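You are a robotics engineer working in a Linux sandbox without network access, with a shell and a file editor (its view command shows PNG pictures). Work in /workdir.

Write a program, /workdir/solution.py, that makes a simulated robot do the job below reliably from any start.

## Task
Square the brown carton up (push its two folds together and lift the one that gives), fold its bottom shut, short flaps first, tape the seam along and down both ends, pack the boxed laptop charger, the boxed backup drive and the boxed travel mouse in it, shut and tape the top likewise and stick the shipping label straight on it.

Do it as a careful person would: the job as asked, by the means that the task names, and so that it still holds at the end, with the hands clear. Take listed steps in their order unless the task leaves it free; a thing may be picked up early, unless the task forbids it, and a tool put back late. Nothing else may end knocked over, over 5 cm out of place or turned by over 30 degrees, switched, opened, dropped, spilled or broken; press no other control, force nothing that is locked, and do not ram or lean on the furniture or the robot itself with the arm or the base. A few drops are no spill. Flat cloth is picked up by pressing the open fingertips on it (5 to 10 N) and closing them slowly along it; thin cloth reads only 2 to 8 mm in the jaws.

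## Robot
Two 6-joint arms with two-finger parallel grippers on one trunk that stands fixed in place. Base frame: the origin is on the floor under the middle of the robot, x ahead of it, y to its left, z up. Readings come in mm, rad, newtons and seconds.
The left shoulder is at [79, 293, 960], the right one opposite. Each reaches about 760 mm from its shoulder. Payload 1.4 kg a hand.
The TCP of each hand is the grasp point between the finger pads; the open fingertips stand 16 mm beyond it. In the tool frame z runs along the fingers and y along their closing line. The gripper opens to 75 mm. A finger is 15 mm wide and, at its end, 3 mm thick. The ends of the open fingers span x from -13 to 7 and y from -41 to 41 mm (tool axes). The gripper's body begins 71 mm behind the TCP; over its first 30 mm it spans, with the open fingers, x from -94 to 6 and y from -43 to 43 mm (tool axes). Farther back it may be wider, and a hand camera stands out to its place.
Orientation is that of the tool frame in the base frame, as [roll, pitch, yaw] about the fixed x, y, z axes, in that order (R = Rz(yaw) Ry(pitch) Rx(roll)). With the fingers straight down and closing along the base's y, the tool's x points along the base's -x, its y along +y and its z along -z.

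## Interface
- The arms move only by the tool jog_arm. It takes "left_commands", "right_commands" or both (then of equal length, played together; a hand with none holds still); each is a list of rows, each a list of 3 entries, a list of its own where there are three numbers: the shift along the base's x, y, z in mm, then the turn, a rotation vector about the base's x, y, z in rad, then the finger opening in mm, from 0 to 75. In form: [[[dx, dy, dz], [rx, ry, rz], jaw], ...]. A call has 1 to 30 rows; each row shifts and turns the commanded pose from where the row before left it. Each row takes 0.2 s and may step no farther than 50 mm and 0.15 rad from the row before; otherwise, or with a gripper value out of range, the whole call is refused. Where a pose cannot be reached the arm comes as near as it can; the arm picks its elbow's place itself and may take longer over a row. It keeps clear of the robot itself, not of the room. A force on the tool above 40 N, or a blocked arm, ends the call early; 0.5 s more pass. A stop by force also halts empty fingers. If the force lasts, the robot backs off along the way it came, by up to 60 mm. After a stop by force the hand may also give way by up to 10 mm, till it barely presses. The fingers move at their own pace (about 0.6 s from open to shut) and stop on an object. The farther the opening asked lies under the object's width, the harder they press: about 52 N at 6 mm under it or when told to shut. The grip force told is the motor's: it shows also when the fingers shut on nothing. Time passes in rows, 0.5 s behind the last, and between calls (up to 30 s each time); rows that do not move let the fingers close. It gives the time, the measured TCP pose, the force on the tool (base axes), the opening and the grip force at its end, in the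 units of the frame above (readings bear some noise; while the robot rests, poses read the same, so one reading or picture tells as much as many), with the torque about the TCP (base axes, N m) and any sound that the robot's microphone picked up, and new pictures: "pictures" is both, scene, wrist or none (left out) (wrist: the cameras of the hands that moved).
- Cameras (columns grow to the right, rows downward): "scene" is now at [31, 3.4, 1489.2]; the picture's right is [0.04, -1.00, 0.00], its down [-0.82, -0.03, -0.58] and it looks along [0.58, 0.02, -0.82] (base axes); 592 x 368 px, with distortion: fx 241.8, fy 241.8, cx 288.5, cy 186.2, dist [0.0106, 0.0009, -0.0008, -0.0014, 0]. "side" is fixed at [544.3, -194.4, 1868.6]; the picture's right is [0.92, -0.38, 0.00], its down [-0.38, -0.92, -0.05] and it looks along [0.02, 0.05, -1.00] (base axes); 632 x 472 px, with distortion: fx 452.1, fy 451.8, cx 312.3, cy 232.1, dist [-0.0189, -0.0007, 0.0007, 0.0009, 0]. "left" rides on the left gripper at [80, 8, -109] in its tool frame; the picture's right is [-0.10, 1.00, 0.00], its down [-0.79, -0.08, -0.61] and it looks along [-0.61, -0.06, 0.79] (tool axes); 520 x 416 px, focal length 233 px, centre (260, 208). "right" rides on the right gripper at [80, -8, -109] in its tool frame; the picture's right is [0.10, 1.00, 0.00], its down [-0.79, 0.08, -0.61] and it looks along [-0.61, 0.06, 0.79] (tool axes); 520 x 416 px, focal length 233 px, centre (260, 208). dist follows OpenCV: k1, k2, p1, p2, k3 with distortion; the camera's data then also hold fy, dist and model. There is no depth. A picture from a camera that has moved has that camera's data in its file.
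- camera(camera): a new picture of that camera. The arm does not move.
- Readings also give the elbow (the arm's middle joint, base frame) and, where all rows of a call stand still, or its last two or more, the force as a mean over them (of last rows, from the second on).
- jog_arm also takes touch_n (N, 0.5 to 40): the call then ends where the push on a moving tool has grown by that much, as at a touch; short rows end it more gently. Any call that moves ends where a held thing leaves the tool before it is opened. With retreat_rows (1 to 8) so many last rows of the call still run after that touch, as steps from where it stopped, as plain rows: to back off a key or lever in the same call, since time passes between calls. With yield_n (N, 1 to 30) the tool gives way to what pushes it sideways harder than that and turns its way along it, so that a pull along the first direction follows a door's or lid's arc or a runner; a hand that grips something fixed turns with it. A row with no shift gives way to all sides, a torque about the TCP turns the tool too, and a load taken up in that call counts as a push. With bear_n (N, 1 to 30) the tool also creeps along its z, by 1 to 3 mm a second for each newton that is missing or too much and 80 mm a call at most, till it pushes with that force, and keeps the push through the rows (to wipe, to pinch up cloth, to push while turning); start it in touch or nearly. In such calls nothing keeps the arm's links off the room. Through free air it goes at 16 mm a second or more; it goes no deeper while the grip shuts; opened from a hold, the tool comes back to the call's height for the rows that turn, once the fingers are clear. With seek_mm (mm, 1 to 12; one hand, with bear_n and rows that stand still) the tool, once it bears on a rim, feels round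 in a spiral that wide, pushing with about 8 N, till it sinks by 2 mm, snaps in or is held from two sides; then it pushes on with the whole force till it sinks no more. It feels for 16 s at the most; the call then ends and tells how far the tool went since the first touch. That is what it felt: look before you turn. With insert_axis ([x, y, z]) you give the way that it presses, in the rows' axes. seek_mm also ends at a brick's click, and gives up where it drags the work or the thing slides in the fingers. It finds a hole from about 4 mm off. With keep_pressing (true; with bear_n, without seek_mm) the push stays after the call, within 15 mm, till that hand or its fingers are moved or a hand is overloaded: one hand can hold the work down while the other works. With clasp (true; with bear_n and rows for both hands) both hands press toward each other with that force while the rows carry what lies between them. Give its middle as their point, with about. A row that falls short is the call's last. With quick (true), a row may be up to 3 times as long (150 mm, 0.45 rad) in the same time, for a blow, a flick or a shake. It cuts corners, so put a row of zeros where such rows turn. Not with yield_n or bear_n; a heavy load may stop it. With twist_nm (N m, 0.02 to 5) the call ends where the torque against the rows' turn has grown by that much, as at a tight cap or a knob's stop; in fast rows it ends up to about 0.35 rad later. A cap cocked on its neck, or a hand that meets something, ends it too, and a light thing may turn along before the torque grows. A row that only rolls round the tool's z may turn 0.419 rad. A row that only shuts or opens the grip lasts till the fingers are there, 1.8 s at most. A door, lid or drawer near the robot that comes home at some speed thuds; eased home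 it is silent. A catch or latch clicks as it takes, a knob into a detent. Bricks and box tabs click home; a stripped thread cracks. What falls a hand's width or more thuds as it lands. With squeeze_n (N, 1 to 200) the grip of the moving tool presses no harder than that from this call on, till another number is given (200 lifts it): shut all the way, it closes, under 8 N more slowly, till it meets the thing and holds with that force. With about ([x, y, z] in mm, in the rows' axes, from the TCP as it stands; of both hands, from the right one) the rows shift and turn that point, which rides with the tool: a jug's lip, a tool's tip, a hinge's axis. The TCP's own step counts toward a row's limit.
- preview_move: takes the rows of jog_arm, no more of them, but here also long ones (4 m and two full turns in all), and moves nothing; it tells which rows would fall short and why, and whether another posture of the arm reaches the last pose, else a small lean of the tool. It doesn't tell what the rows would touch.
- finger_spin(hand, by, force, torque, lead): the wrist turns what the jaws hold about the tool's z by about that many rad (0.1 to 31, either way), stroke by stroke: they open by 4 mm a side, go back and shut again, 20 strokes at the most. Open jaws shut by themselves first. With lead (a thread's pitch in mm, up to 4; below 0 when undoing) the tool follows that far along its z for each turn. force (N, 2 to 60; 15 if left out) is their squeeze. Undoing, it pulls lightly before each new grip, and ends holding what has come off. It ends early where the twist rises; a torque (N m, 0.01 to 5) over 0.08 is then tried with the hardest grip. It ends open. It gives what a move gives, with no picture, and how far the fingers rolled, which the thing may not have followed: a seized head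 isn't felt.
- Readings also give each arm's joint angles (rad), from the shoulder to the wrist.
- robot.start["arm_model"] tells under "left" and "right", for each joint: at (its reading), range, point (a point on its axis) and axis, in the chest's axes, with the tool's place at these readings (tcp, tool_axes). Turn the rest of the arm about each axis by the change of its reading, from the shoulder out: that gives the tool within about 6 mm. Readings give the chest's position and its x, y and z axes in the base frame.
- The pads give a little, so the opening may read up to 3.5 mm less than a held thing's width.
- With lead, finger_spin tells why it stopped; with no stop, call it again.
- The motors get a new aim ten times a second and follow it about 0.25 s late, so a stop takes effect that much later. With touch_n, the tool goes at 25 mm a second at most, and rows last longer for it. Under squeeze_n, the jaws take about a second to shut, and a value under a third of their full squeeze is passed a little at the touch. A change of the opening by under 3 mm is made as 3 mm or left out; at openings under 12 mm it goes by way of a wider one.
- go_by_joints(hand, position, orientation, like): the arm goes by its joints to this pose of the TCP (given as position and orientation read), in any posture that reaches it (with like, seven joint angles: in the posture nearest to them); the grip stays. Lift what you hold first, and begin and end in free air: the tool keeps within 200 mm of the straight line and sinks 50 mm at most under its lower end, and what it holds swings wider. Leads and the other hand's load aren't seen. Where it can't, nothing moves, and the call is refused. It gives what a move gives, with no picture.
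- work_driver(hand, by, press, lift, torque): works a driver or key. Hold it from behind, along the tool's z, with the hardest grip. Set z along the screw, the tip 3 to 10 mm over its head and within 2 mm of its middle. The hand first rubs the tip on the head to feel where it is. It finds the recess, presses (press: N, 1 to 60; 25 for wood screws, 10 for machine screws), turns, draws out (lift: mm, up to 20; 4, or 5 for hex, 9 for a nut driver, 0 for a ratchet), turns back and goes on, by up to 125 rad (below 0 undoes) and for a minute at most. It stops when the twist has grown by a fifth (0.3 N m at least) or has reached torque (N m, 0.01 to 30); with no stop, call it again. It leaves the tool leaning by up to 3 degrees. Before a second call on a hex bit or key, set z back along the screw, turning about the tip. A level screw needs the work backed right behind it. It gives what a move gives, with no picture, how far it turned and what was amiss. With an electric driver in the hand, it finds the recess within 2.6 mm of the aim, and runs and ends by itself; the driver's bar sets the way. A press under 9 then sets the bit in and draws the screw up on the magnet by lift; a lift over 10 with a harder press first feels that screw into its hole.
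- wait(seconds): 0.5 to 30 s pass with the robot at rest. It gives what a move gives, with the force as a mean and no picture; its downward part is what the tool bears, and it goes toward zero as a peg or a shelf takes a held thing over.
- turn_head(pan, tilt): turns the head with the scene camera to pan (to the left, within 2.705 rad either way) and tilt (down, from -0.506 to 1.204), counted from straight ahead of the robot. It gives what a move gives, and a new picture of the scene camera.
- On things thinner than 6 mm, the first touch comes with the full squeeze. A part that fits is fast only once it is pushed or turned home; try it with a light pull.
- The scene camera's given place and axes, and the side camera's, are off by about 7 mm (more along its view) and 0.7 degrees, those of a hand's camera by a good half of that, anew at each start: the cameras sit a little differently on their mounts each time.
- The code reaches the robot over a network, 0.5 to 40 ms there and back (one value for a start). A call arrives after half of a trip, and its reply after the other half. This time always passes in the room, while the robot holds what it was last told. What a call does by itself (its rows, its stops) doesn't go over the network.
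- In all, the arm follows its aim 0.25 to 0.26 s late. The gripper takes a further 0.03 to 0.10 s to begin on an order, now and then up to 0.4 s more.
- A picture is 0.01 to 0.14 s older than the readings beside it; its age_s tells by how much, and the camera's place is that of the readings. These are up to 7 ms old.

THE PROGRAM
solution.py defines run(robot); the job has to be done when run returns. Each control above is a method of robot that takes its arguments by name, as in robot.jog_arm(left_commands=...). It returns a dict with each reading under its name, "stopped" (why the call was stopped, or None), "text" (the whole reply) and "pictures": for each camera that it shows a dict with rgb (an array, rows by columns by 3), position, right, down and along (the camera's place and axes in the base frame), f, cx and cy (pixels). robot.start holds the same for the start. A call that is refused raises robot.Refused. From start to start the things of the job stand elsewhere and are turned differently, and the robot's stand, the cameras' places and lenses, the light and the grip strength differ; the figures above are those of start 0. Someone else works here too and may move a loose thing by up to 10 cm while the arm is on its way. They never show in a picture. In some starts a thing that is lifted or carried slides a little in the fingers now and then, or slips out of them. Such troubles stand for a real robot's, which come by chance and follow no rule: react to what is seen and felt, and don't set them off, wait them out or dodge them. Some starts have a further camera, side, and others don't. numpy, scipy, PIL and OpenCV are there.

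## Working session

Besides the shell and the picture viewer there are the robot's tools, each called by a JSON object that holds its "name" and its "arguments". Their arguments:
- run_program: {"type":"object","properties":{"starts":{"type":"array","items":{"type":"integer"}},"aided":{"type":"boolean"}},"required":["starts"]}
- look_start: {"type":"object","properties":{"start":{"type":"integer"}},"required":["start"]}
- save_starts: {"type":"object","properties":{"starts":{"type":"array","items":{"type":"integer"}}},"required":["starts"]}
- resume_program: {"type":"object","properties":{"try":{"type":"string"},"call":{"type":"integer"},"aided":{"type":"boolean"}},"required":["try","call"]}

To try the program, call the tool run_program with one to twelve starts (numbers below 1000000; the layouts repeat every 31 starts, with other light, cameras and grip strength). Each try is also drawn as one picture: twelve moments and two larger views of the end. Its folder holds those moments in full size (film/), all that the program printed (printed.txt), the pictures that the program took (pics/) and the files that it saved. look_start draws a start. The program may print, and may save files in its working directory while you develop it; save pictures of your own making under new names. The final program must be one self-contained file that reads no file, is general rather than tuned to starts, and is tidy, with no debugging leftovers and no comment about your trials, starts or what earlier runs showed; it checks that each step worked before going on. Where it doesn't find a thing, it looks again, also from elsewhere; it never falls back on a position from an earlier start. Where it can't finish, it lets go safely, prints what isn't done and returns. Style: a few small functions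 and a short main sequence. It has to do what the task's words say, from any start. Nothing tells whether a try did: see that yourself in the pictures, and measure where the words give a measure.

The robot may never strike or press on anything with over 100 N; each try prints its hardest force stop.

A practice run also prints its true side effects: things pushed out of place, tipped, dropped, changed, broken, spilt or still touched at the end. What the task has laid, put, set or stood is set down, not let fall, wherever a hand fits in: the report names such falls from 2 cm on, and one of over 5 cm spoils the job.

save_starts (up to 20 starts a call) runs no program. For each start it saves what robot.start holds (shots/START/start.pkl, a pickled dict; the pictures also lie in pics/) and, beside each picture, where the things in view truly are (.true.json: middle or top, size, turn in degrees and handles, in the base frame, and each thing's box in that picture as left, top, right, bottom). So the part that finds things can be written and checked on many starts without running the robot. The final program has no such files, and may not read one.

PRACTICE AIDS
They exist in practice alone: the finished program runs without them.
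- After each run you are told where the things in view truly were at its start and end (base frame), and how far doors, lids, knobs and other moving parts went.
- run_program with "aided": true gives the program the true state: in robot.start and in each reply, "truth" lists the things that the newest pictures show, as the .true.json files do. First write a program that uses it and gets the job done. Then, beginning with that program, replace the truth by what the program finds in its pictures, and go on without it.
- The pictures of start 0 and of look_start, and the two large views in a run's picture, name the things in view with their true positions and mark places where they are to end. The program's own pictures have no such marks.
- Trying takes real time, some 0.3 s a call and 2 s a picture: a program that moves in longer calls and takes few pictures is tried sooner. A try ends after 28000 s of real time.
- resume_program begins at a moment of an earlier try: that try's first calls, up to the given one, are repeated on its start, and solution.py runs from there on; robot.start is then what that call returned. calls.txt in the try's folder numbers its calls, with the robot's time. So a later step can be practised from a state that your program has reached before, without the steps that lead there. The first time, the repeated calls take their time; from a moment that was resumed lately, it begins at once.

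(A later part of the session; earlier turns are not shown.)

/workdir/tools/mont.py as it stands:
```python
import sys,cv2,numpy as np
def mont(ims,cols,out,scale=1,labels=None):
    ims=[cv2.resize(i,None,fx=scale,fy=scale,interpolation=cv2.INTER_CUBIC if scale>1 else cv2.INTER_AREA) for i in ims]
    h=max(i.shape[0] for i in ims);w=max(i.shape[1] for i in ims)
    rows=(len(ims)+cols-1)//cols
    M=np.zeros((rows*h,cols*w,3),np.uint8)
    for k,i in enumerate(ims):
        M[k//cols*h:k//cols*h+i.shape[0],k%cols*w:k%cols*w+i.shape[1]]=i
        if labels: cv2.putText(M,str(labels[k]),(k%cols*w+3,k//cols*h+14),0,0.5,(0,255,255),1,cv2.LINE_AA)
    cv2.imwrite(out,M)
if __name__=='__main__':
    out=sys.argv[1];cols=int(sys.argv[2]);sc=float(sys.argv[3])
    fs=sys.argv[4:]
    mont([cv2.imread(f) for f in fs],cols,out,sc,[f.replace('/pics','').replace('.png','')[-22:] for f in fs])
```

View /workdir/v/a.png

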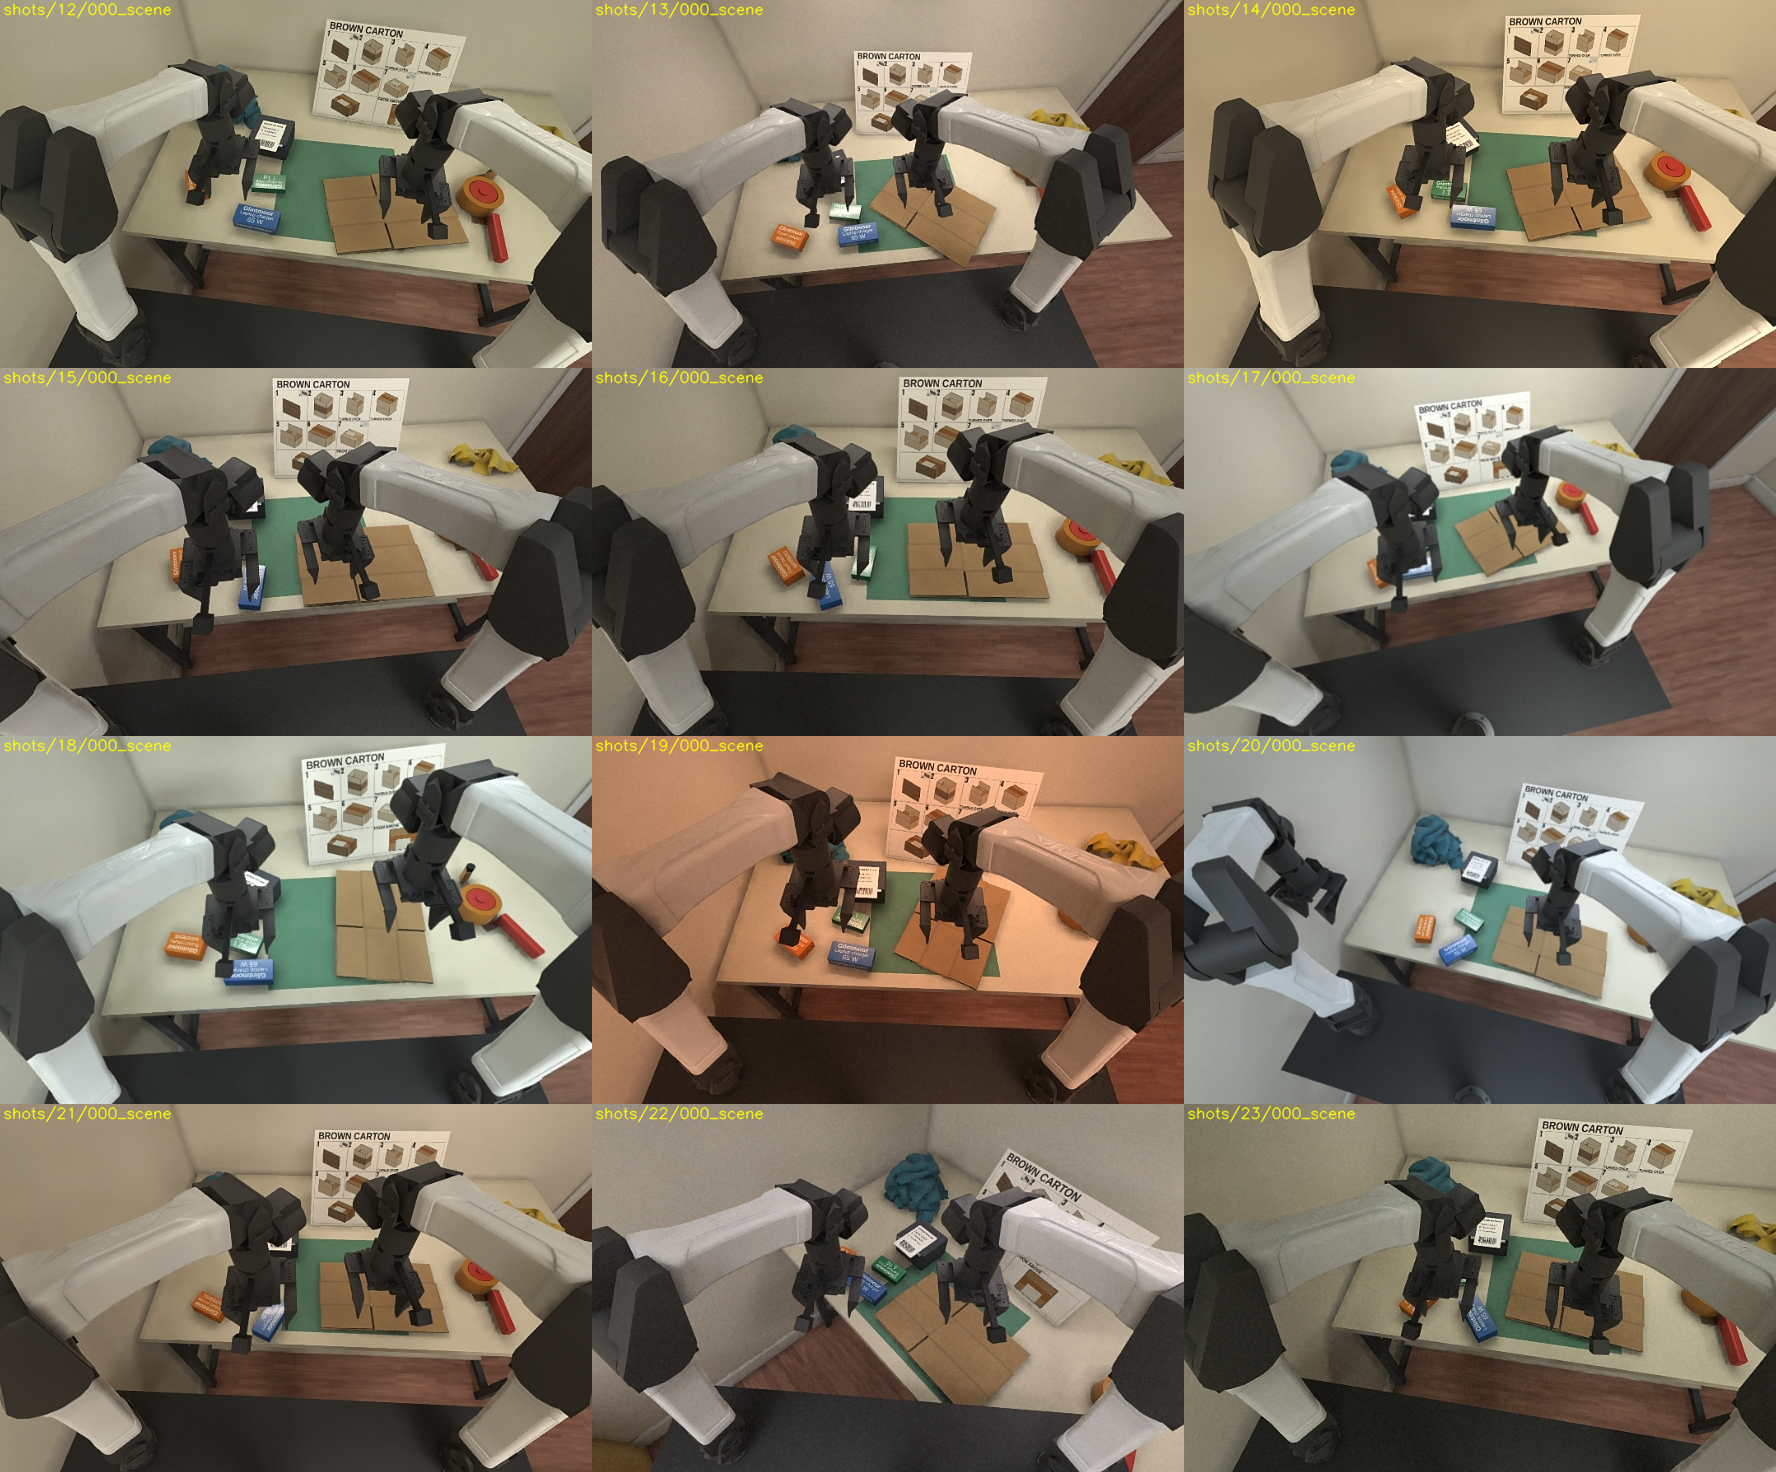

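```bash
cd /workdir; python3 - <<'E'
import pickle,numpy as np,json,glob
from scipy.spatial.transform import Rotation as Rot
np.set_printoptions(precision=2,suppress=True,linewidth=150)
for s in [0,1,20,22]:
  st=pickle.load(open(f'shots/{s}/start.pkl','rb'))
  for h in ['left','right']:
    m=st['arm_model'][h]
    at=np.array(m['at']);P=np.array(m['point']);A=np.array(m['axis']);tcp=np.array(m['tcp']);R=np.array(m['tool_axes']).T
    q0=np.array([0,0,0,np.pi/2,0,np.pi/2,0])
    P=P.copy();A=A.copy()
    for j in range(7):
        if j==2: continue
        r=Rot.from_rotvec(A[j]/np.linalg.norm(A[j])*(q0[j]-at[j])).as_matrix()
        for k in range(j+1,7):
            P[k]=P[j]+r@(P[k]-P[j]);A[k]=r@A[k]
        tcp=P[j]+r@(tcp-P[j]);R=r@R
    print(s,h,P.tolist() if 0 else np.round(P,1).tolist(),np.round(A,2).tolist(),tcp,np.round(R,3).tolist())
for s in range(31):
  for f in glob.glob(f'shots/{s}/pics/*.true.json'):
    for t in json.load(open(f))['things']:
        if t['name'] in('red tape gun','carton leaflet','brown carton right bottom flap'): print(s,t)
E
```

```text
0 left [[60.0, 300.0, -40.9], [80.0, 300.0, 0.0], [80.0, 300.0, 0.0], [80.0, 299.9, 264.0], [325.0, 299.9, 324.0], [399.0, 300.0, 363.4], [434.3, 300.0, 324.0]] [[0.0, 0.0, -1.0], [0.0, 1.0, 0.0], [0.0, 0.0, 0.0], [0.0, 1.0, 0.0], [0.0, 1.0, 0.0], [0.0, 0.0, 1.0], [-1.0, 0.0, 0.0]] [565.36 300.03 280.  ] [[-0.0, 0.0, 1.0], [-0.0, 1.0, -0.0], [-1.0, -0.0, -0.0]]
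0 right [[60.0, -300.0, -40.9], [79.9, -300.0, 0.0], [79.9, -300.0, 0.0], [80.0, -300.0, 264.0], [325.1, -299.9, 324.0], [399.1, -300.0, 363.5], [434.4, -300.0, 324.0]] [[0.0, 0.0, 1.0], [-0.0, 1.0, 0.0], [0.0, 0.0, 0.0], [-0.0, 1.0, 0.0], [-0.0, 1.0, 0.0], [-0.0, -0.0, -1.0], [1.0, 0.0, -0.0]] [ 565.4  -299.96  279.95] [[-0.0, -0.0, 1.0], [-0.0, 1.0, 0.0], [-1.0, -0.0, -0.0]]
1 left [[60.0, 300.0, -40.9], [80.0, 300.0, 0.0], [80.0, 300.0, 0.0], [80.0, 300.0, 264.0], [325.0, 299.9, 324.0], [399.0, 300.0, 363.5], [434.2, 300.0, 324.0]] [[0.0, 0.0, -1.0], [0.0, 1.0, 0.0], [0.0, 0.0, 0.0], [0.0, 1.0, 0.0], [0.0, 1.0, 0.0], [-0.0, 0.0, 1.0], [-1.0, 0.0, -0.0]] [565.24 299.98 279.97] [[-0.0, 0.0, 1.0], [-0.0, 1.0, -0.0], [-1.0, -0.0, 0.0]]
1 right [[60.0, -300.0, -40.9], [80.0, -300.0, 0.0], [80.0, -300.0, 0.0], [80.0, -299.9, 264.0], [325.0, -300.0, 324.0], [398.9, -300.0, 363.5], [434.3, -300.0, 324.0]] [[0.0, 0.0, 1.0], [0.0, 1.0, 0.0], [0.0, 0.0, 0.0], [0.0, 1.0, 0.0], [0.0, 1.0, 0.0], [0.0, -0.0, -1.0], [1.0, -0.0, 0.0]] [ 565.23 -300.08  280.03] [[0.0, 0.0, 1.0], [-0.0, 1.0, -0.0], [-1.0, 0.0, 0.0]]
20 left [[60.0, 300.0, -40.9], [80.0, 300.0, 0.0], [80.0, 300.0, 0.0], [80.0, 300.0, 264.0], [325.0, 300.0, 324.0], [399.0, 300.0, 363.5], [434.3, 300.0, 324.0]] [[0.0, 0.0, -1.0], [-0.0, 1.0, 0.0], [0.0, 0.0, 0.0], [-0.0, 1.0, 0.0], [-0.0, 1.0, -0.0], [-0.0, -0.0, 1.0], [-1.0, -0.0, 0.0]] [565.24 300.06 280.05] [[0.0, -0.0, 1.0], [0.0, 1.0, 0.0], [-1.0, 0.0, -0.0]]
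20 right [[60.0, -300.0, -40.9], [80.0, -299.9, 0.0], [80.0, -299.9, 0.0], [79.9, -300.0, 264.0], [325.0, -300.0, 324.1], [399.0, -300.1, 363.6], [434.3, -300.1, 324.1]] [[0.0, 0.0, 1.0], [0.0, 1.0, 0.0], [0.0, 0.0, 0.0], [0.0, 1.0, -0.0], [0.0, 1.0, -0.0], [0.0, -0.0, -1.0], [1.0, -0.0, 0.0]] [ 565.3  -300.09  280.11] [[0.0, 0.0, 1.0], [0.0, 1.0, -0.0], [-1.0, 0.0, 0.0]]
22 left [[60.0, 300.0, -40.9], [80.0, 300.0, 0.0], [80.0, 300.0, 0.0], [80.0, 300.0, 264.0], [324.9, 300.0, 324.0], [399.0, 300.0, 363.6], [434.3, 300.1, 324.1]] [[0.0, 0.0, -1.0], [-0.0, 1.0, 0.0], [0.0, 0.0, 0.0], [-0.0, 1.0, 0.0], [-0.0, 1.0, 0.0], [-0.0, 0.0, 1.0], [-1.0, -0.0, -0.0]] [565.29 300.01 280.04] [[0.0, -0.0, 1.0], [-0.0, 1.0, 0.0], [-1.0, -0.0, 0.0]]
22 right [[60.0, -300.0, -40.9], [80.0, -299.9, 0.0], [80.0, -299.9, 0.0], [80.0, -299.9, 264.0], [325.0, -299.9, 324.0], [399.0, -300.0, 363.5], [434.3, -300.0, 324.0]] [[0.0, 0.0, 1.0], [0.0, 1.0, 0.0], [0.0, 0.0, 0.0], [0.0, 1.0, -0.0], [0.0, 1.0, 0.0], [-0.0, -0.0, -1.0], [1.0, -0.0, -0.0]] [ 565.28 -300.03  279.94] [[-0.0, 0.0, 1.0], [0.0, 1.0, -0.0], [-1.0, -0.0, -0.0]]
5 {'name': 'brown carton right bottom flap', 'centre': [346.0, -263.0, 744.0], 'handles': [[329.0, -229.0, 744.0]], 'moves': 'turns', 'axis': [0.41, 0.91, -0.03], 'pivot': [381.0, -278.0, 744.0], 'now': -0.0, 'shut_open': [90.0, 0.0]}
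5 {'name': 'brown carton right bottom flap', 'centre': [346.0, -263.0, 744.0], 'handles': [[329.0, -229.0, 744.0]], 'moves': 'turns', 'axis': [0.41, 0.91, -0.03], 'pivot': [381.0, -278.0, 744.0], 'now': -0.0, 'shut_open': [90.0, 0.0]}
5 {'name': 'brown carton right bottom flap', 'centre': [346.0, -263.0, 744.0], 'handles': [[329.0, -229.0, 744.0]], 'moves': 'turns', 'axis': [0.41, 0.91, -0.03], 'pivot': [381.0, -278.0, 744.0], 'now': -0.0, 'shut_open': [90.0, 0.0]}
5 {'name': 'brown carton right bottom flap', 'centre': [346.0, -263.0, 744.0], 'handles': [[329.0, -229.0, 744.0]], 'moves': 'turns', 'axis': [0.41, 0.91, -0.03], 'pivot': [381.0, -278.0, 744.0], 'now': -0.0, 'shut_open': [90.0, 0.0], 'box': [0, 135, 61, 152]}
12 {'name': 'red tape gun', 'centre': [515.0, -484.0, 769.0], 'size': [307.0, 125.0, 58.0], 'yaw': -5.0, 'tilt': 0, 'foot_top_z': [740.0, 798.0], 'handles': [[421.0, -493.0, 769.0]], 'box': [297, 53, 347, 110]}
12 {'name': 'red tape gun', 'centre': [515.0, -484.0, 769.0], 'size': [307.0, 125.0, 58.0], 'yaw': -5.0, 'tilt': 0, 'foot_top_z': [740.0, 798.0], 'handles': [[421.0, -493.0, 769.0]], 'box': [456, 169, 509, 264]}
12 {'name': 'red tape gun', 'centre': [515.0, -484.0, 769.0], 'size': [307.0, 125.0, 58.0], 'yaw': -5.0, 'tilt': 0, 'foot_top_z': [740.0, 798.0], 'handles': [[421.0, -493.0, 769.0]], 'box': [11, 94, 132, 261]}
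12 {'name': 'red tape gun', 'centre': [515.0, -484.0, 769.0], 'size': [307.0, 125.0, 58.0], 'yaw': -5.0, 'tilt': 0, 'foot_top_z': [740.0, 798.0], 'handles': [[421.0, -493.0, 769.0]]}
13 {'name': 'brown carton right bottom flap', 'centre': [271.0, -230.0, 744.0], 'handles': [[264.0, -192.0, 744.0]], 'moves': 'turns', 'axis': [0.66, 0.75, -0.03], 'pivot': [300.0, -255.0, 744.0], 'now': -0.0, 'shut_open': [90.0, 0.0]}
13 {'name': 'brown carton right bottom flap', 'centre': [271.0, -230.0, 744.0], 'handles': [[264.0, -192.0, 744.0]], 'moves': 'turns', 'axis': [0.66, 0.75, -0.03], 'pivot': [300.0, -255.0, 744.0], 'now': -0.0, 'shut_open': [90.0, 0.0]}
13 {'name': 'brown carton right bottom flap', 'centre': [271.0, -230.0, 744.0], 'handles': [[264.0, -192.0, 744.0]], 'moves': 'turns', 'axis': [0.66, 0.75, -0.03], 'pivot': [300.0, -255.0, 744.0], 'now': -0.0, 'shut_open': [90.0, 0.0]}
13 {'name': 'brown carton right bottom flap', 'centre': [271.0, -230.0, 744.0], 'handles': [[264.0, -192.0, 744.0]], 'moves': 'turns', 'axis': [0.66, 0.75, -0.03], 'pivot': [300.0, -255.0, 744.0], 'now': -0.0, 'shut_open': [90.0, 0.0], 'box': [1, 60, 72, 100]}
18 {'name': 'red tape gun', 'centre': [495.0, -559.0, 769.0], 'size': [307.0, 125.0, 58.0], 'yaw': 22.0, 'tilt': 0, 'foot_top_z': [740.0, 798.0], 'handles': [[415.0, -610.0, 769.0]], 'box': [95, 89, 170, 213]}
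18 {'name': 'red tape gun', 'centre': [495.0, -559.0, 769.0], 'size': [307.0, 125.0, 58.0], 'yaw': 22.0, 'tilt': 0, 'foot_top_z': [740.0, 798.0], 'handles': [[415.0, -610.0, 769.0]], 'box': [458, 127, 545, 223]}
18 {'name': 'red tape gun', 'centre': [495.0, -559.0, 769.0], 'size': [307.0, 125.0, 58.0], 'yaw': 22.0, 'tilt': 0, 'foot_top_z': [740.0, 798.0], 'handles': [[415.0, -610.0, 769.0]], 'box': [0, 104, 122, 252]}
18 {'name': 'red tape gun', 'centre': [495.0, -559.0, 769.0], 'size': [307.0, 125.0, 58.0], 'yaw': 22.0, 'tilt': 0, 'foot_top_z': [740.0, 798.0], 'handles': [[415.0, -610.0, 769.0]], 'box': [0, 226, 18, 279]}
22 {'name': 'brown carton right bottom flap', 'centre': [236.0, -158.0, 744.0], 'handles': [[233.0, -120.0, 744.0]], 'moves': 'turns', 'axis': [0.72, 0.69, -0.03], 'pivot': [262.0, -186.0, 744.0], 'now': -0.0, 'shut_open': [90.0, 0.0]}
22 {'name': 'carton leaflet', 'centre': [634.0, -379.0, 873.0], 'size': [420.0, 193.0, 265.0], 'yaw': -140.0, 'tilt': 0, 'foot_top_z': [740.0, 1005.0], 'box': [107, -10, 348, 201]}
22 {'name': 'brown carton right bottom flap', 'centre': [236.0, -158.0, 744.0], 'handles': [[233.0, -120.0, 744.0]], 'moves': 'turns', 'axis': [0.72, 0.69, -0.03], 'pivot': [262.0, -186.0, 744.0], 'now': -0.0, 'shut_open': [90.0, 0.0]}
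22 {'name': 'carton leaflet', 'centre': [634.0, -379.0, 873.0], 'size': [420.0, 193.0, 265.0], 'yaw': -140.0, 'tilt': 0, 'foot_top_z': [740.0, 1005.0], 'box': [359, 43, 568, 223]}
22 {'name': 'brown carton right bottom flap', 'centre': [236.0, -158.0, 744.0], 'handles': [[233.0, -120.0, 744.0]], 'moves': 'turns', 'axis': [0.72, 0.69, -0.03], 'pivot': [262.0, -186.0, 744.0], 'now': -0.0, 'shut_open': [90.0, 0.0]}
22 {'name': 'carton leaflet', 'centre': [634.0, -379.0, 873.0], 'size': [420.0, 193.0, 265.0], 'yaw': -140.0, 'tilt': 0, 'foot_top_z': [740.0, 1005.0], 'box': [0, 152, 226, 416]}
22 {'name': 'brown carton right bottom flap', 'centre': [236.0, -158.0, 744.0], 'handles': [[233.0, -120.0, 744.0]], 'moves': 'turns', 'axis': [0.72, 0.69, -0.03], 'pivot': [262.0, -186.0, 744.0], 'now': -0.0, 'shut_open': [90.0, 0.0], 'box': [4, 47, 74, 90]}
22 {'name': 'carton leaflet', 'centre': [634.0, -379.0, 873.0], 'size': [420.0, 193.0, 265.0], 'yaw': -140.0, 'tilt': 0, 'foot_top_z': [740.0, 1005.0], 'box': [0, 240, 133, 416]}
23 {'name': 'brown carton right bottom flap', 'centre': [430.0, -290.0, 744.0], 'handles': [[404.0, -263.0, 744.0]], 'moves': 'turns', 'axis': [0.13, 0.99, -0.03], 'pivot': [468.0, -295.0, 744.0], 'now': -0.0, 'shut_open': [90.0, 0.0]}
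23 {'name': 'brown carton right bottom flap', 'centre': [430.0, -290.0, 744.0], 'handles': [[404.0, -263.0, 744.0]], 'moves': 'turns', 'axis': [0.13, 0.99, -0.03], 'pivot': [468.0, -295.0, 744.0], 'now': -0.0, 'shut_open': [90.0, 0.0]}
23 {'name': 'brown carton right bottom flap', 'centre': [430.0, -290.0, 744.0], 'handles': [[404.0, -263.0, 744.0]], 'moves': 'turns', 'axis': [0.13, 0.99, -0.03], 'pivot': [468.0, -295.0, 744.0], 'now': -0.0, 'shut_open': [90.0, 0.0]}
23 {'name': 'brown carton right bottom flap', 'centre': [430.0, -290.0, 744.0], 'handles': [[404.0, -263.0, 744.0]], 'moves': 'turns', 'axis': [0.13, 0.99, -0.03], 'pivot': [468.0, -295.0, 744.0], 'now': -0.0, 'shut_open': [90.0, 0.0], 'box': [37, 170, 78, 172]}
25 {'name': 'brown carton right bottom flap', 'centre': [417.0, -331.0, 744.0], 'handles': [[400.0, -297.0, 744.0]], 'moves': 'turns', 'axis': [0.42, 0.91, -0.03], 'pivot': [451.0, -347.0, 744.0], 'now': -0.0, 'shut_open': [90.0, 0.0]}
25 {'name': 'brown carton right bottom flap', 'centre': [417.0, -331.0, 744.0], 'handles': [[400.0, -297.0, 744.0]], 'moves': 'turns', 'axis': [0.42, 0.91, -0.03], 'pivot': [451.0, -347.0, 744.0], 'now': -0.0, 'shut_open': [90.0, 0.0]}
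25 {'name': 'brown carton right bottom flap', 'centre': [417.0, -331.0, 744.0], 'handles': [[400.0, -297.0, 744.0]], 'moves': 'turns', 'axis': [0.42, 0.91, -0.03], 'pivot': [451.0, -347.0, 744.0], 'now': -0.0, 'shut_open': [90.0, 0.0], 'box': [128, 133, 177, 162]}
25 {'name': 'brown carton right bottom flap', 'centre': [417.0, -331.0, 744.0], 'handles': [[400.0, -297.0, 744.0]], 'moves': 'turns', 'axis': [0.42, 0.91, -0.03], 'pivot': [451.0, -347.0, 744.0], 'now': -0.0, 'shut_open': [90.0, 0.0], 'box': [0, 164, 68, 182]}
30 {'name': 'red tape gun', 'centre': [534.0, -522.0, 769.0], 'size': [307.0, 125.0, 58.0], 'yaw': -17.0, 'tilt': 0, 'foot_top_z': [740.0, 798.0], 'handles': [[440.0, -511.0, 769.0]], 'box': [32, 150, 165, 246]}
30 {'name': 'red tape gun', 'centre': [534.0, -522.0, 769.0], 'size': [307.0, 125.0, 58.0], 'yaw': -17.0, 'tilt': 0, 'foot_top_z': [740.0, 798.0], 'handles': [[440.0, -511.0, 769.0]], 'box': [454, 133, 501, 221]}
30 {'name': 'red tape gun', 'centre': [534.0, -522.0, 769.0], 'size': [307.0, 125.0, 58.0], 'yaw': -17.0, 'tilt': 0, 'foot_top_z': [740.0, 798.0], 'handles': [[440.0, -511.0, 769.0]], 'box': [26, 114, 115, 265]}
30 {'name': 'red tape gun', 'centre': [534.0, -522.0, 769.0], 'size': [307.0, 125.0, 58.0], 'yaw': -17.0, 'tilt': 0, 'foot_top_z': [740.0, 798.0], 'handles': [[440.0, -511.0, 769.0]], 'box': [0, 229, 32, 279]}
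```

```bash
cd /workdir
cat > tools/kin.py <<'E'
import numpy as np
from scipy.spatial.transform import Rotation as Rot
LO=np.array([-2.583,-1.536,0.035,-1.536,0.035,-2.059]);HI=np.array([3.019,2.059,3.054,1.536,3.107,2.059])
def rv(v): return Rot.from_rotvec(v).as_matrix()
def fk(h,q):
    s=1 if h=='left' else -1
    P=np.array([[0,0,0],[20,0,0],[20,0,264],[265,0,324],[339,0,324],[374.3,0,324],[505.3,0,280.]])+[60,300*s,960]
    A=np.array([[0,0,-s],[0,1,0],[0,1,0],[0,1,0],[0,0,s],[-s,0,0.]])
    R=np.array([[0,0,1],[0,1,0],[-1,0,0.]])
    d=np.array(q)-[0,0,np.pi/2,0,np.pi/2,0]
    for j in range(6):
        r=rv(A[j]*d[j]);P[j+1:]=P[j]+(P[j+1:]-P[j])@r.T;A[j+1:]=A[j+1:]@r.T;R=r@R
    return P,R,A
def ik(h,p,R):
    s=1 if h=='left' else -1
    W=np.array(p)-166.3*R[:,2]-44*R[:,0]-[60,300*s,960]
    a=np.arctan2(W[1],W[0]);Q=rv([0,0,-a])@R;z=Q[:,2]
    pit=np.arctan2(-z[2],z[0]);yaw=np.arcsin(np.clip(z[1],-1,1))
    if pit<-2: pit+=2*np.pi
    r=np.hypot(W[0],W[1])-20-74*np.cos(pit);e=W[2]+74*np.sin(pit)
    L1,L2=264,np.hypot(245,60);D=np.hypot(r,e)
    c=(D*D+L1*L1-L2*L2)/(2*D*L1)
    over=max(0,D-L1-L2)
    q2=np.arctan2(r,e)-np.arccos(np.clip(c,-1,1))
    f=np.arctan2(-(e-L1*np.cos(q2)),r-L1*np.sin(q2))+np.arctan2(60,245)
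    M=(rv([0,pit,0])@rv([0,0,yaw])).T@Q
    roll=np.arctan2(M[2,1],M[1,1])
    q=np.array([-s*a,q2,f-q2+np.pi/2,pit-f,np.pi/2+s*yaw,-s*roll])
    return q,516.2-D
def margin(h,p,R):
    q,m=ik(h,p,R)
    return min(np.min(q-LO),np.min(HI-q)),m
if __name__=='__main__':
    import pickle
    for s in [0,20]:
        st=pickle.load(open(f'/workdir/shots/{s}/start.pkl','rb'))
        for h in ['left','right']:
            R=Rot.from_euler('xyz',st[h+'_orientation']).as_matrix()
            q,m=ik(h,st[h+'_position'],R);print(q.round(3),m,st[h+'_joint angles'],fk(h,q)[0][-1],st[h+'_position'])
E
python3 tools/kin.py
cat > solution.py <<'E'
import numpy as np, os, sys, cv2
from scipy.spatial.transform import Rotation as Rot
def rv(v): return Rot.from_rotvec(v).as_matrix()
def run(robot):
    print(os.getcwd(), os.listdir('.'), os.path.exists('/workdir/tools/kin.py'))
    st=robot.start
    print(st['truth'])
    cmd={h:(np.array(st[h+'_position']),Rot.from_euler('xyz',st[h+'_orientation']).as_matrix()) for h in('left','right')}
    def go(h,p,R,jaw=75,pic='wrist'):
        p0,R0=cmd[h];p=np.array(p,float);w=Rot.from_matrix(R@R0.T).as_rotvec()
        n=int(max(np.linalg.norm(p-p0)/30,np.linalg.norm(w)/0.12))+1
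        rows=[[((p-p0)/n).tolist(),(w/n).tolist(),jaw]]*n
        r=robot.jog_arm(**{h+'_commands':rows+[[[0,0,0],[0,0,0],jaw]]*2},pictures=pic)
        cmd[h]=(p,R)
        Rm=Rot.from_euler('xyz',r[h+'_orientation']).as_matrix()
        print(h,p,'err',np.round(np.array(r[h+'_position'])-p,1),np.degrees(Rot.from_matrix(Rm@R.T).as_rotvec()).round(1),r[h+'_contact_force'],r['stopped'],r['time'])
        return r
    D=np.diag([-1.,1,-1])
    go('left',[400,350,950],D)
    r=go('right',[400,-300,950],D,pic='both')
    print(r['text'])
    go('right',[600,-260,900],rv([0,-0.7,0])@D)
    go('right',[680,-260,860],rv([0,-0.7,0])@D)
    go('right',[500,-400,950],D)
    go('right',[500,-520,880],D)
    go('right',[560,-520,880],rv([0,0.0,0])@D)
    go('right',[560,-470,860],rv([0,0,-1.3])@D)
    go('right',[600,-440,830],rv([0,0,-1.3])@D)
    go('right',[600,-440,790],rv([0,0,-1.3])@rv([0,-0.3,0])@D)
    go('right',[560,-470,900],rv([0,0,-1.3])@D)
    go('right',[400,-520,900],D)
    go('right',[400,-400,900],D)
    go('left',[500,120,900],rv([0,0,0])@D)
    go('left',[480,70,830],rv([0,0,0])@D)
    go('left',[520,70,830],rv([0,-0.5,0])@D)
    go('left',[400,350,950],D,pic='both')
    print(r['truth'])
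E
```

```text
[0.373 0.367 1.479 1.288 1.58  0.364] 95.84574285706952 [0.372, 0.367, 0.0, 1.48, 1.286, 1.58, 0.363] [359.8 167.5 956.8] [359.8, 167.5, 956.8]
[0.479 0.163 1.658 1.315 1.564 0.467] 124.33263351575187 [0.478, 0.164, 0.0, 1.658, 1.316, 1.564, 0.468] [ 296.3 -153.7  977.5] [296.3, -153.7, 977.5]
[-0.655  0.07   1.72   1.354  1.579 -0.645] 134.9402427080853 [-0.656, 0.068, 0.0, 1.723, 1.353, 1.578, -0.646] [245.1 477.2 988.6] [245.1, 477.2, 988.6]
[0.604 0.383 1.457 1.294 1.575 0.591] 92.53481450657841 [0.604, 0.384, 0.0, 1.457, 1.293, 1.574, 0.592] [323.2 -89.6 956.9] [323.2, -89.6, 956.9]
```

{"name": "run_program", "arguments": {"starts": [0], "aided": true}}

```text
start 0: the program ran to its end; ended at 36 s after 17 calls; force stops 0; side effects: none; picture: runs/003_start0/film.png
truly, at the start (base frame, mm): brown carton middle [526.0, -158.0, 742.0], turned -86.0 degrees; boxed laptop charger middle [401.0, 106.0, 757.0], turned 69.0 degrees; brown carton inside top [486.0, -161.0, 818.0], turned -86.0 degrees; boxed backup drive middle [509.0, 51.0, 752.0], turned 73.0 degrees; boxed travel mouse middle [490.0, 237.0, 758.0], turned 179.0 degrees; shipping label middle [607.0, 66.0, 815.0], turned -94.0 degrees; brown carton left bottom flap middle [444.0, -134.0, 748.0], turned to 0.0 degrees (shut 90.0, open 0.0); brown carton front bottom flap middle [442.0, -165.0, 742.0], turned to 0.0 degrees (shut 90.0, open 0.0); brown carton back bottom flap middle [454.0, -314.0, 751.0], turned to 0.0 degrees (shut 90.0, open 0.0); brown carton left wall middle [523.0, -128.0, 748.0], turned to 2.0 degrees (shut 90.0, open 0.0); label feeder middle [633.0, 64.0, 777.0], turned -94.0 degrees; brown carton back wall middle [537.0,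 -308.0, 751.0], turned to 178.0 degrees (shut 90.0, open 0.0); brown carton left top flap middle [603.0, -122.0, 748.0], turned to 0.0 degrees (shut 90.0, open 0.0); brown carton front top flap middle [609.0, -152.0, 742.0], turned to 0.0 degrees (shut 90.0, open 0.0); brown carton back top flap middle [621.0, -301.0, 751.0], turned to 0.0 degrees (shut 90.0, open 0.0)
truly, at the end (base frame, mm): brown carton middle [526.0, -158.0, 742.0], turned -86.0 degrees; boxed laptop charger middle [377.0, 41.0, 757.0], turned 68.0 degrees; brown carton inside top [486.0, -161.0, 818.0], turned -86.0 degrees; boxed backup drive middle [509.0, 51.0, 752.0], turned 73.0 degrees; boxed travel mouse middle [490.0, 237.0, 758.0], turned 179.0 degrees; shipping label middle [607.0, 66.0, 815.0], turned -94.0 degrees; brown carton back bottom flap middle [454.0, -314.0, 751.0], turned to 0.0 degrees (shut 90.0, open 0.0); brown carton right bottom flap middle [460.0, -344.0, 744.0], turned to -0.0 degrees (shut 90.0, open 0.0); brown carton back wall middle [537.0, -308.0, 751.0], turned to 178.0 degrees (shut 90.0, open 0.0); brown carton front bottom flap middle [442.0, -165.0, 742.0], turned to 0.0 degrees (shut 90.0, open 0.0); brown carton left bottom flap middle [444.0, -134.0, 748.0], turned to 0.0 degrees (shut 90.0, open 0.0); brown carton back top flap middle [621.0, -301.0, 751.0], turned to 0.0 degrees (shut 90.0, open 0.0); red tape gun middle [524.0, -545.0, 769.0], turned -3.0 degrees; brown carton left wall middle [523.0, -128.0, 748.0], turned to 2.0 degrees (shut 90.0, open 0.0); brown carton front top flap middle [609.0, -152.0, 742.0], turned to 0.0 degrees (shut 90.0, open 0.0); brown carton left top flap middle [603.0, -122.0, 748.0], turned to 0.0 degrees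 (shut 90.0, open 0.0)
truly, parts that move: brown carton left bottom flap turns from 90 (shut) to 0 (open) degrees: 0 at the start, 0 to 0 on the way, 0 at the end; brown carton front bottom flap turns from 90 (shut) to 0 (open) degrees: 0 at the start, 0 to 0 on the way, 0 at the end; brown carton back bottom flap turns from 90 (shut) to 0 (open) degrees: 0 at the start, 0 to 0 on the way, 0 at the end; brown carton left wall turns from 90 (shut) to 0 (open) degrees: 2 at the start, 2 to 2 on the way, 2 at the end; brown carton back wall turns from 90 (shut) to 0 (open) degrees: 178 at the start, 178 to 178 on the way, 178 at the end; brown carton left top flap turns from 90 (shut) to 0 (open) degrees: 0 at the start, 0 to 0 on the way, 0 at the end; brown carton front top flap turns from 90 (shut) to 0 (open) degrees: 0 at the start, 0 to 0 on the way, 0 at the end; brown carton back top flap turns from 90 (shut) to 0 (open) degrees: 0 at the start, 0 to 0 on the way, 0 at the end
d backup drive', 'centre': [509.0, 51.0, 752.0], 'size': [100.0, 52.0, 24.0], 'yaw': 73.0, 'tilt': 0, 'foot_top_z': [740.0, 764.0]}, {'name': 'boxed travel mouse', 'centre': [490.0, 237.0, 758.0], 'size': [95.0, 56.0, 36.0], 'yaw': 179.0, 'tilt': 0, 'foot_top_z': [740.0, 776.0]}, {'name': 'shipping label', 'centre': [607.0, 66.0, 815.0], 'size': [76.0, 114.0, 0.0], 'yaw': -94.0, 'tilt': 0, 'foot_top_z': [814.0, 816.0]}, {'name': 'brown carton back bottom flap', 'centre': [454.0, -314.0, 751.0], 'handles': [[427.0, -350.0, 751.0]], 'moves': 'turns', 'axis': [0.08, -1.0, 0.0], 'pivot': [492.0, -311.0, 751.0], 'now': 0.0, 'shut_open': [90.0, 0.0]}, {'name': 'brown carton back wall', 'centre': [537.0, -308.0, 751.0], 'moves': 'turns', 'axis': [-1.0, -0.08, 0.0], 'pivot': [545.0, -412.0, 749.0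], 'now': 178.0, 'shut_open': [90.0, 0.0]}, {'name': 'brown carton front bottom flap', 'centre': [442.0, -165.0, 742.0], 'handles': [[410.0, -133.0, 742.0]], 'moves': 'turns', 'axis': [-0.08, 1.0, 0.0], 'pivot': [480.0, -162.0, 742.0], 'now': 0.0, 'shut_open': [90.0, 0.0]}, {'name': 'brown carton left bottom flap', 'centre': [444.0, -134.0, 748.0], 'handles': [[416.0, -160.0, 749.0]], 'moves': 'turns', 'axis': [0.08, -1.0, 0.03], 'pivot': [482.0, -131.0, 748.0], 'now': 0.0, 'shut_open': [90.0, 0.0]}, {'name': 'brown carton left wall', 'centre': [523.0, -128.0, 748.0], 'moves': 'turns', 'axis': [-1.0, -0.08, 0.0], 'pivot': [529.0, -203.0, 749.0], 'now': 2.0, 'shut_open': [90.0, 0.0]}, {'name': 'brown carton back top flap', 'centre': [621.0, -301.0, 751.0], 'handles': [[650.0, -299.0, 751.0]], 'moves': 'turns', 'axis': [-0.08, 1.0, 0.0], 'pivot': [583.0, -304.0, 751.0], 'now': 0.0, 'shut_open': [90.0, 0.0]}, {'name': 'brown carton front top flap', 'centre': [609.0, -152.0, 742.0], 'handles': [[639.0, -149.0, 742.0]], 'moves': 'turns', 'axis': [0.08, -1.0, 0.0], 'pivot': [571.0, -155.0, 742.0], 'now': 0.0, 'shut_open': [90.0, 0.0]}, {'name': 'brown carton left top flap', 'centre': [603.0, -122.0, 748.0], 'handles': [[633.0, -120.0, 748.0]], 'moves': 'turns', 'axis': [-0.08, 1.0, -0.03], 'pivot': [565.0, -125.0, 748.0], 'now': 0.0, 'shut_open': [90.0, 0.0]}, {'name': 'red tape gun', 'centre': [524.0, -545.0, 769.0], 'size': [307.0, 125.0, 58.0], 'yaw': -3.0, 'tilt': 0, 'foot_top_z': [740.0, 798.0], 'handles': [[429.0, -557.0, 769.0]]}, {'name': 'label feeder', 'centre': [633.0, 64.0, 777.0], 'size': [120.0, 118.0, 75.0], 'yaw': -94.0, 'tilt': 0, 'foot_top_z': [740.0, 815.0]}]
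```

```bash
cd /workdir; ls runs/003_start0 runs/003_start0/*/; cut -c1-250 runs/003_start0/printed.txt; head -c 1200 runs/003_start0/calls.txt
```

```text
runs/003_start0:
calls.txt
film
film.png
pics
printed.txt
solution.py

runs/003_start0/film/:
00_0s.png
01_5s.png
02_5s.png
03_11s.png
04_16s.png
05_16s.png
06_25s.png
07_25s.png
08_30s.png
09_36s.png
10_36s.png
11_36s.png

runs/003_start0/pics/:
000_left.json
000_left.png
000_right.json
000_right.png
000_scene.json
000_scene.png
000_side.json
000_side.png
001_left.json
001_left.png
002_right.json
002_right.png
002_scene.json
002_scene.png
003_right.json
003_right.png
004_right.json
004_right.png
005_right.json
005_right.png
007_right.json
007_right.png
008_right.json
008_right.png
009_right.json
009_right.png
011_right.json
011_right.png
012_right.json
012_right.png
013_right.json
013_right.png
014_right.json
014_right.png
016_right.json
016_right.png
017_left.json
017_left.png
018_left.json
018_left.png
020_left.json
020_left.png
021_left.json
021_left.png
021_scene.json
021_scene.png
/workdir/runs/003_start0 ['.link', 'solution.py', 'printed.txt', 'pics'] True
[{'name': 'brown carton', 'centre': [526.0, -158.0, 742.0], 'size': [210.0, 91.0, 4.0], 'yaw': -86.0, 'tilt': 0, 'foot_top_z': [740.0, 743.0]}, {'name': 'boxed laptop charger', 'centre': [401.0, 106.0, 757.0], 'size': [120.0, 55.0, 34.0], 'yaw': 69.0
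left [400. 350. 950.] err [ 2.4  1.  -0.1] [ 0.5 -0.5  0.6] [-2.3, -0.5, -1.5] None 2.4
right [ 400. -300.  950.] err [-0.6  0.5  0.5] [-0.  -0.4 -0.7] [-2.0, 0.7, -0.5] None 4.7
time: 4.7
left_position: [402.4, 350.9, 950.0]
left_orientation: [3.133, 0.009, -3.131]
left_contact_force: [-2.5, 0.9, 0.0]
left_mean force: [-2.1, -0.05, 0.01]
left_ft_torque: [-0.01, -0.02, 0.0]
left_finger_gap: 75.0
left_gripper_force: 0.1
left_joint angles: [-0.129, 0.452, 0.0, 1.388, 1.293, 1.578, -0.119]
left_elbow: [194.2, 317.0, 1198.0]
right_position: [399.4, -299.5, 950.5]
right_orientation: [3.142, 0.007, 3.13]
right_contact_force: [-2.0, 0.7, -0.5]
right_mean force: [-1.41, -0.45, -0.43]
right_ft_torque: [-0.02, 0.01, 0.0]
right_finger_gap: 75.0
right_gripper_force: 0.0
right_joint angles: [0.0, 0.429, 0.0, 1.417, 1.29, 1.571, 0.012]
right_elbow: [189.9, -299.9, 1200.0]
right joints allow a turn about the tool's z of: [2.094, -2.094]
chest position: [0.1, -0.1, 959.9]
chest axes: [[1.0, 0.0, 0.0], [0.0, 1.0, 0.0], [0.0, 0.0, 1.0]]
head pan, tilt: [0.044, 0.956]
right [ 600. -260.  900.] err [-2.6 -0.2  1.9] [-0.   0.5  0.7] [-0.8, -0.8, -0.5] None 7.3
right [ 680. -260.  860.] err [ 1.8 -0.4  4.6] [ 0.1 -0.6  0.3] [-4.2, -0.4, -0.4] None 8.9
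right [ 500. -400.  950.] err [ 69.9  25.8 -17. ] [ -1.3 -16.7  -0.4] [-1.7, 0.9, -1.1] None 11.0
right [ 500. -520.  880.] err [53.9 39.5 -9.6] [ -2.  -13.1  -0.6] [-1.5, 0.8, -0.6] None 12.6
right [ 560. -520.  880.] err [-12.8  42.1 -20. ] [ -1.2 -10.8  -0.5] [-8.3, 3.3, -2.8] None 13.3
right [ 560. -470.  860.] err [-24.3  47.8 -12.9] [-8.  -2.1  0.9] [2.9, -2.2, 0.6] None 16.5
right [ 600. -440.  830.] err [-21.7  46.9 -14.8] [-8.4 -3.2  0.7] [-0.2, 0.3, 1.0] None 17.9
right [ 600. -440.  790.] err [-23.3  47.6 -12.8] [-8.  -1.9  0.6] [2.9, -0.1, -0.5] None 19.4
right [ 560. -470.  900.] err [-22.5  44.2  -9.6] [-9.2 -2.8 -0.6] [-2.8, 0.4, -0.5] None 21.4
right [ 400. -520.  900.] err [-23.6  46.6 -11. ] [-0.3 -8.3 -0.7] [-0.3, 0.5, -0.9] None 24.5
right [ 400. -400.  900.] err [-24.   48.2 -12.4] [ 0.4 -8.7  0.5] [1.5, 0.4, -1.0] None 26.5
left [500. 120. 900.] err [-9.6 25.6  6.4] [-0.4 -1.4 -0.5] [-1.3, 0.7, 0.5] None 28.8
left [480.  70. 830.] err [-12.2  25.9   6.5] [-0.2 -0.4 -0.3] [0.7, 0.4, -0.3] None 30.4
left [520.  70. 830.] err [-15.9  26.4  -0.2] [-0.5  0.6  0.1] [1.5, -1.1, 0.7] None 32.4
left [400. 350. 950.] err [-12.5  25.7   2.7] [ 0.  -0.6  0.4] [-1.5, -0.1, -0.2] None 35.5
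[{'name': 'brown carton', 'centre': [526.0, -158.0, 742.0], 'size': [210.0, 91.0, 4.0], 'yaw': -86.0, 'tilt': 0, 'foot_top_z': [740.0, 743.0]}, {'name': 'boxed laptop charger', 'centre': [401.0, 106.0, 757.0], 'size': [120.0, 55.0, 34.0], 'yaw': 69.0
1 2.4 s jog_arm
2 4.7 s jog_arm
3 7.3 s jog_arm
4 8.9 s jog_arm
5 11.0 s jog_arm
6 12.6 s jog_arm
7 13.3 s jog_arm
8 16.5 s jog_arm
9 17.9 s jog_arm
10 19.4 s jog_arm
11 21.4 s jog_arm
12 24.5 s jog_arm
13 26.5 s jog_arm
14 28.8 s jog_arm
15 30.4 s jog_arm
16 32.4 s jog_arm
17 35.5 s jog_arm
```

```bash
cd /workdir; P=runs/003_start0/pics; python3 tools/mont.py v/a.png 3 1.2 $P/{003,004,007,008,009,011,012}_right.png $P/{018,020}_left.png; python3 -c "
import cv2
a=cv2.imread('$P/003_right.png');b=cv2.imread('$P/004_right.png')
import numpy as np
cv2.imwrite('v/b.png',cv2.resize(cv2.rotate(a,cv2.ROTATE_180),None,fx=3,fy=3,interpolation=cv2.INTER_CUBIC))"
```

```text
(no output)
```

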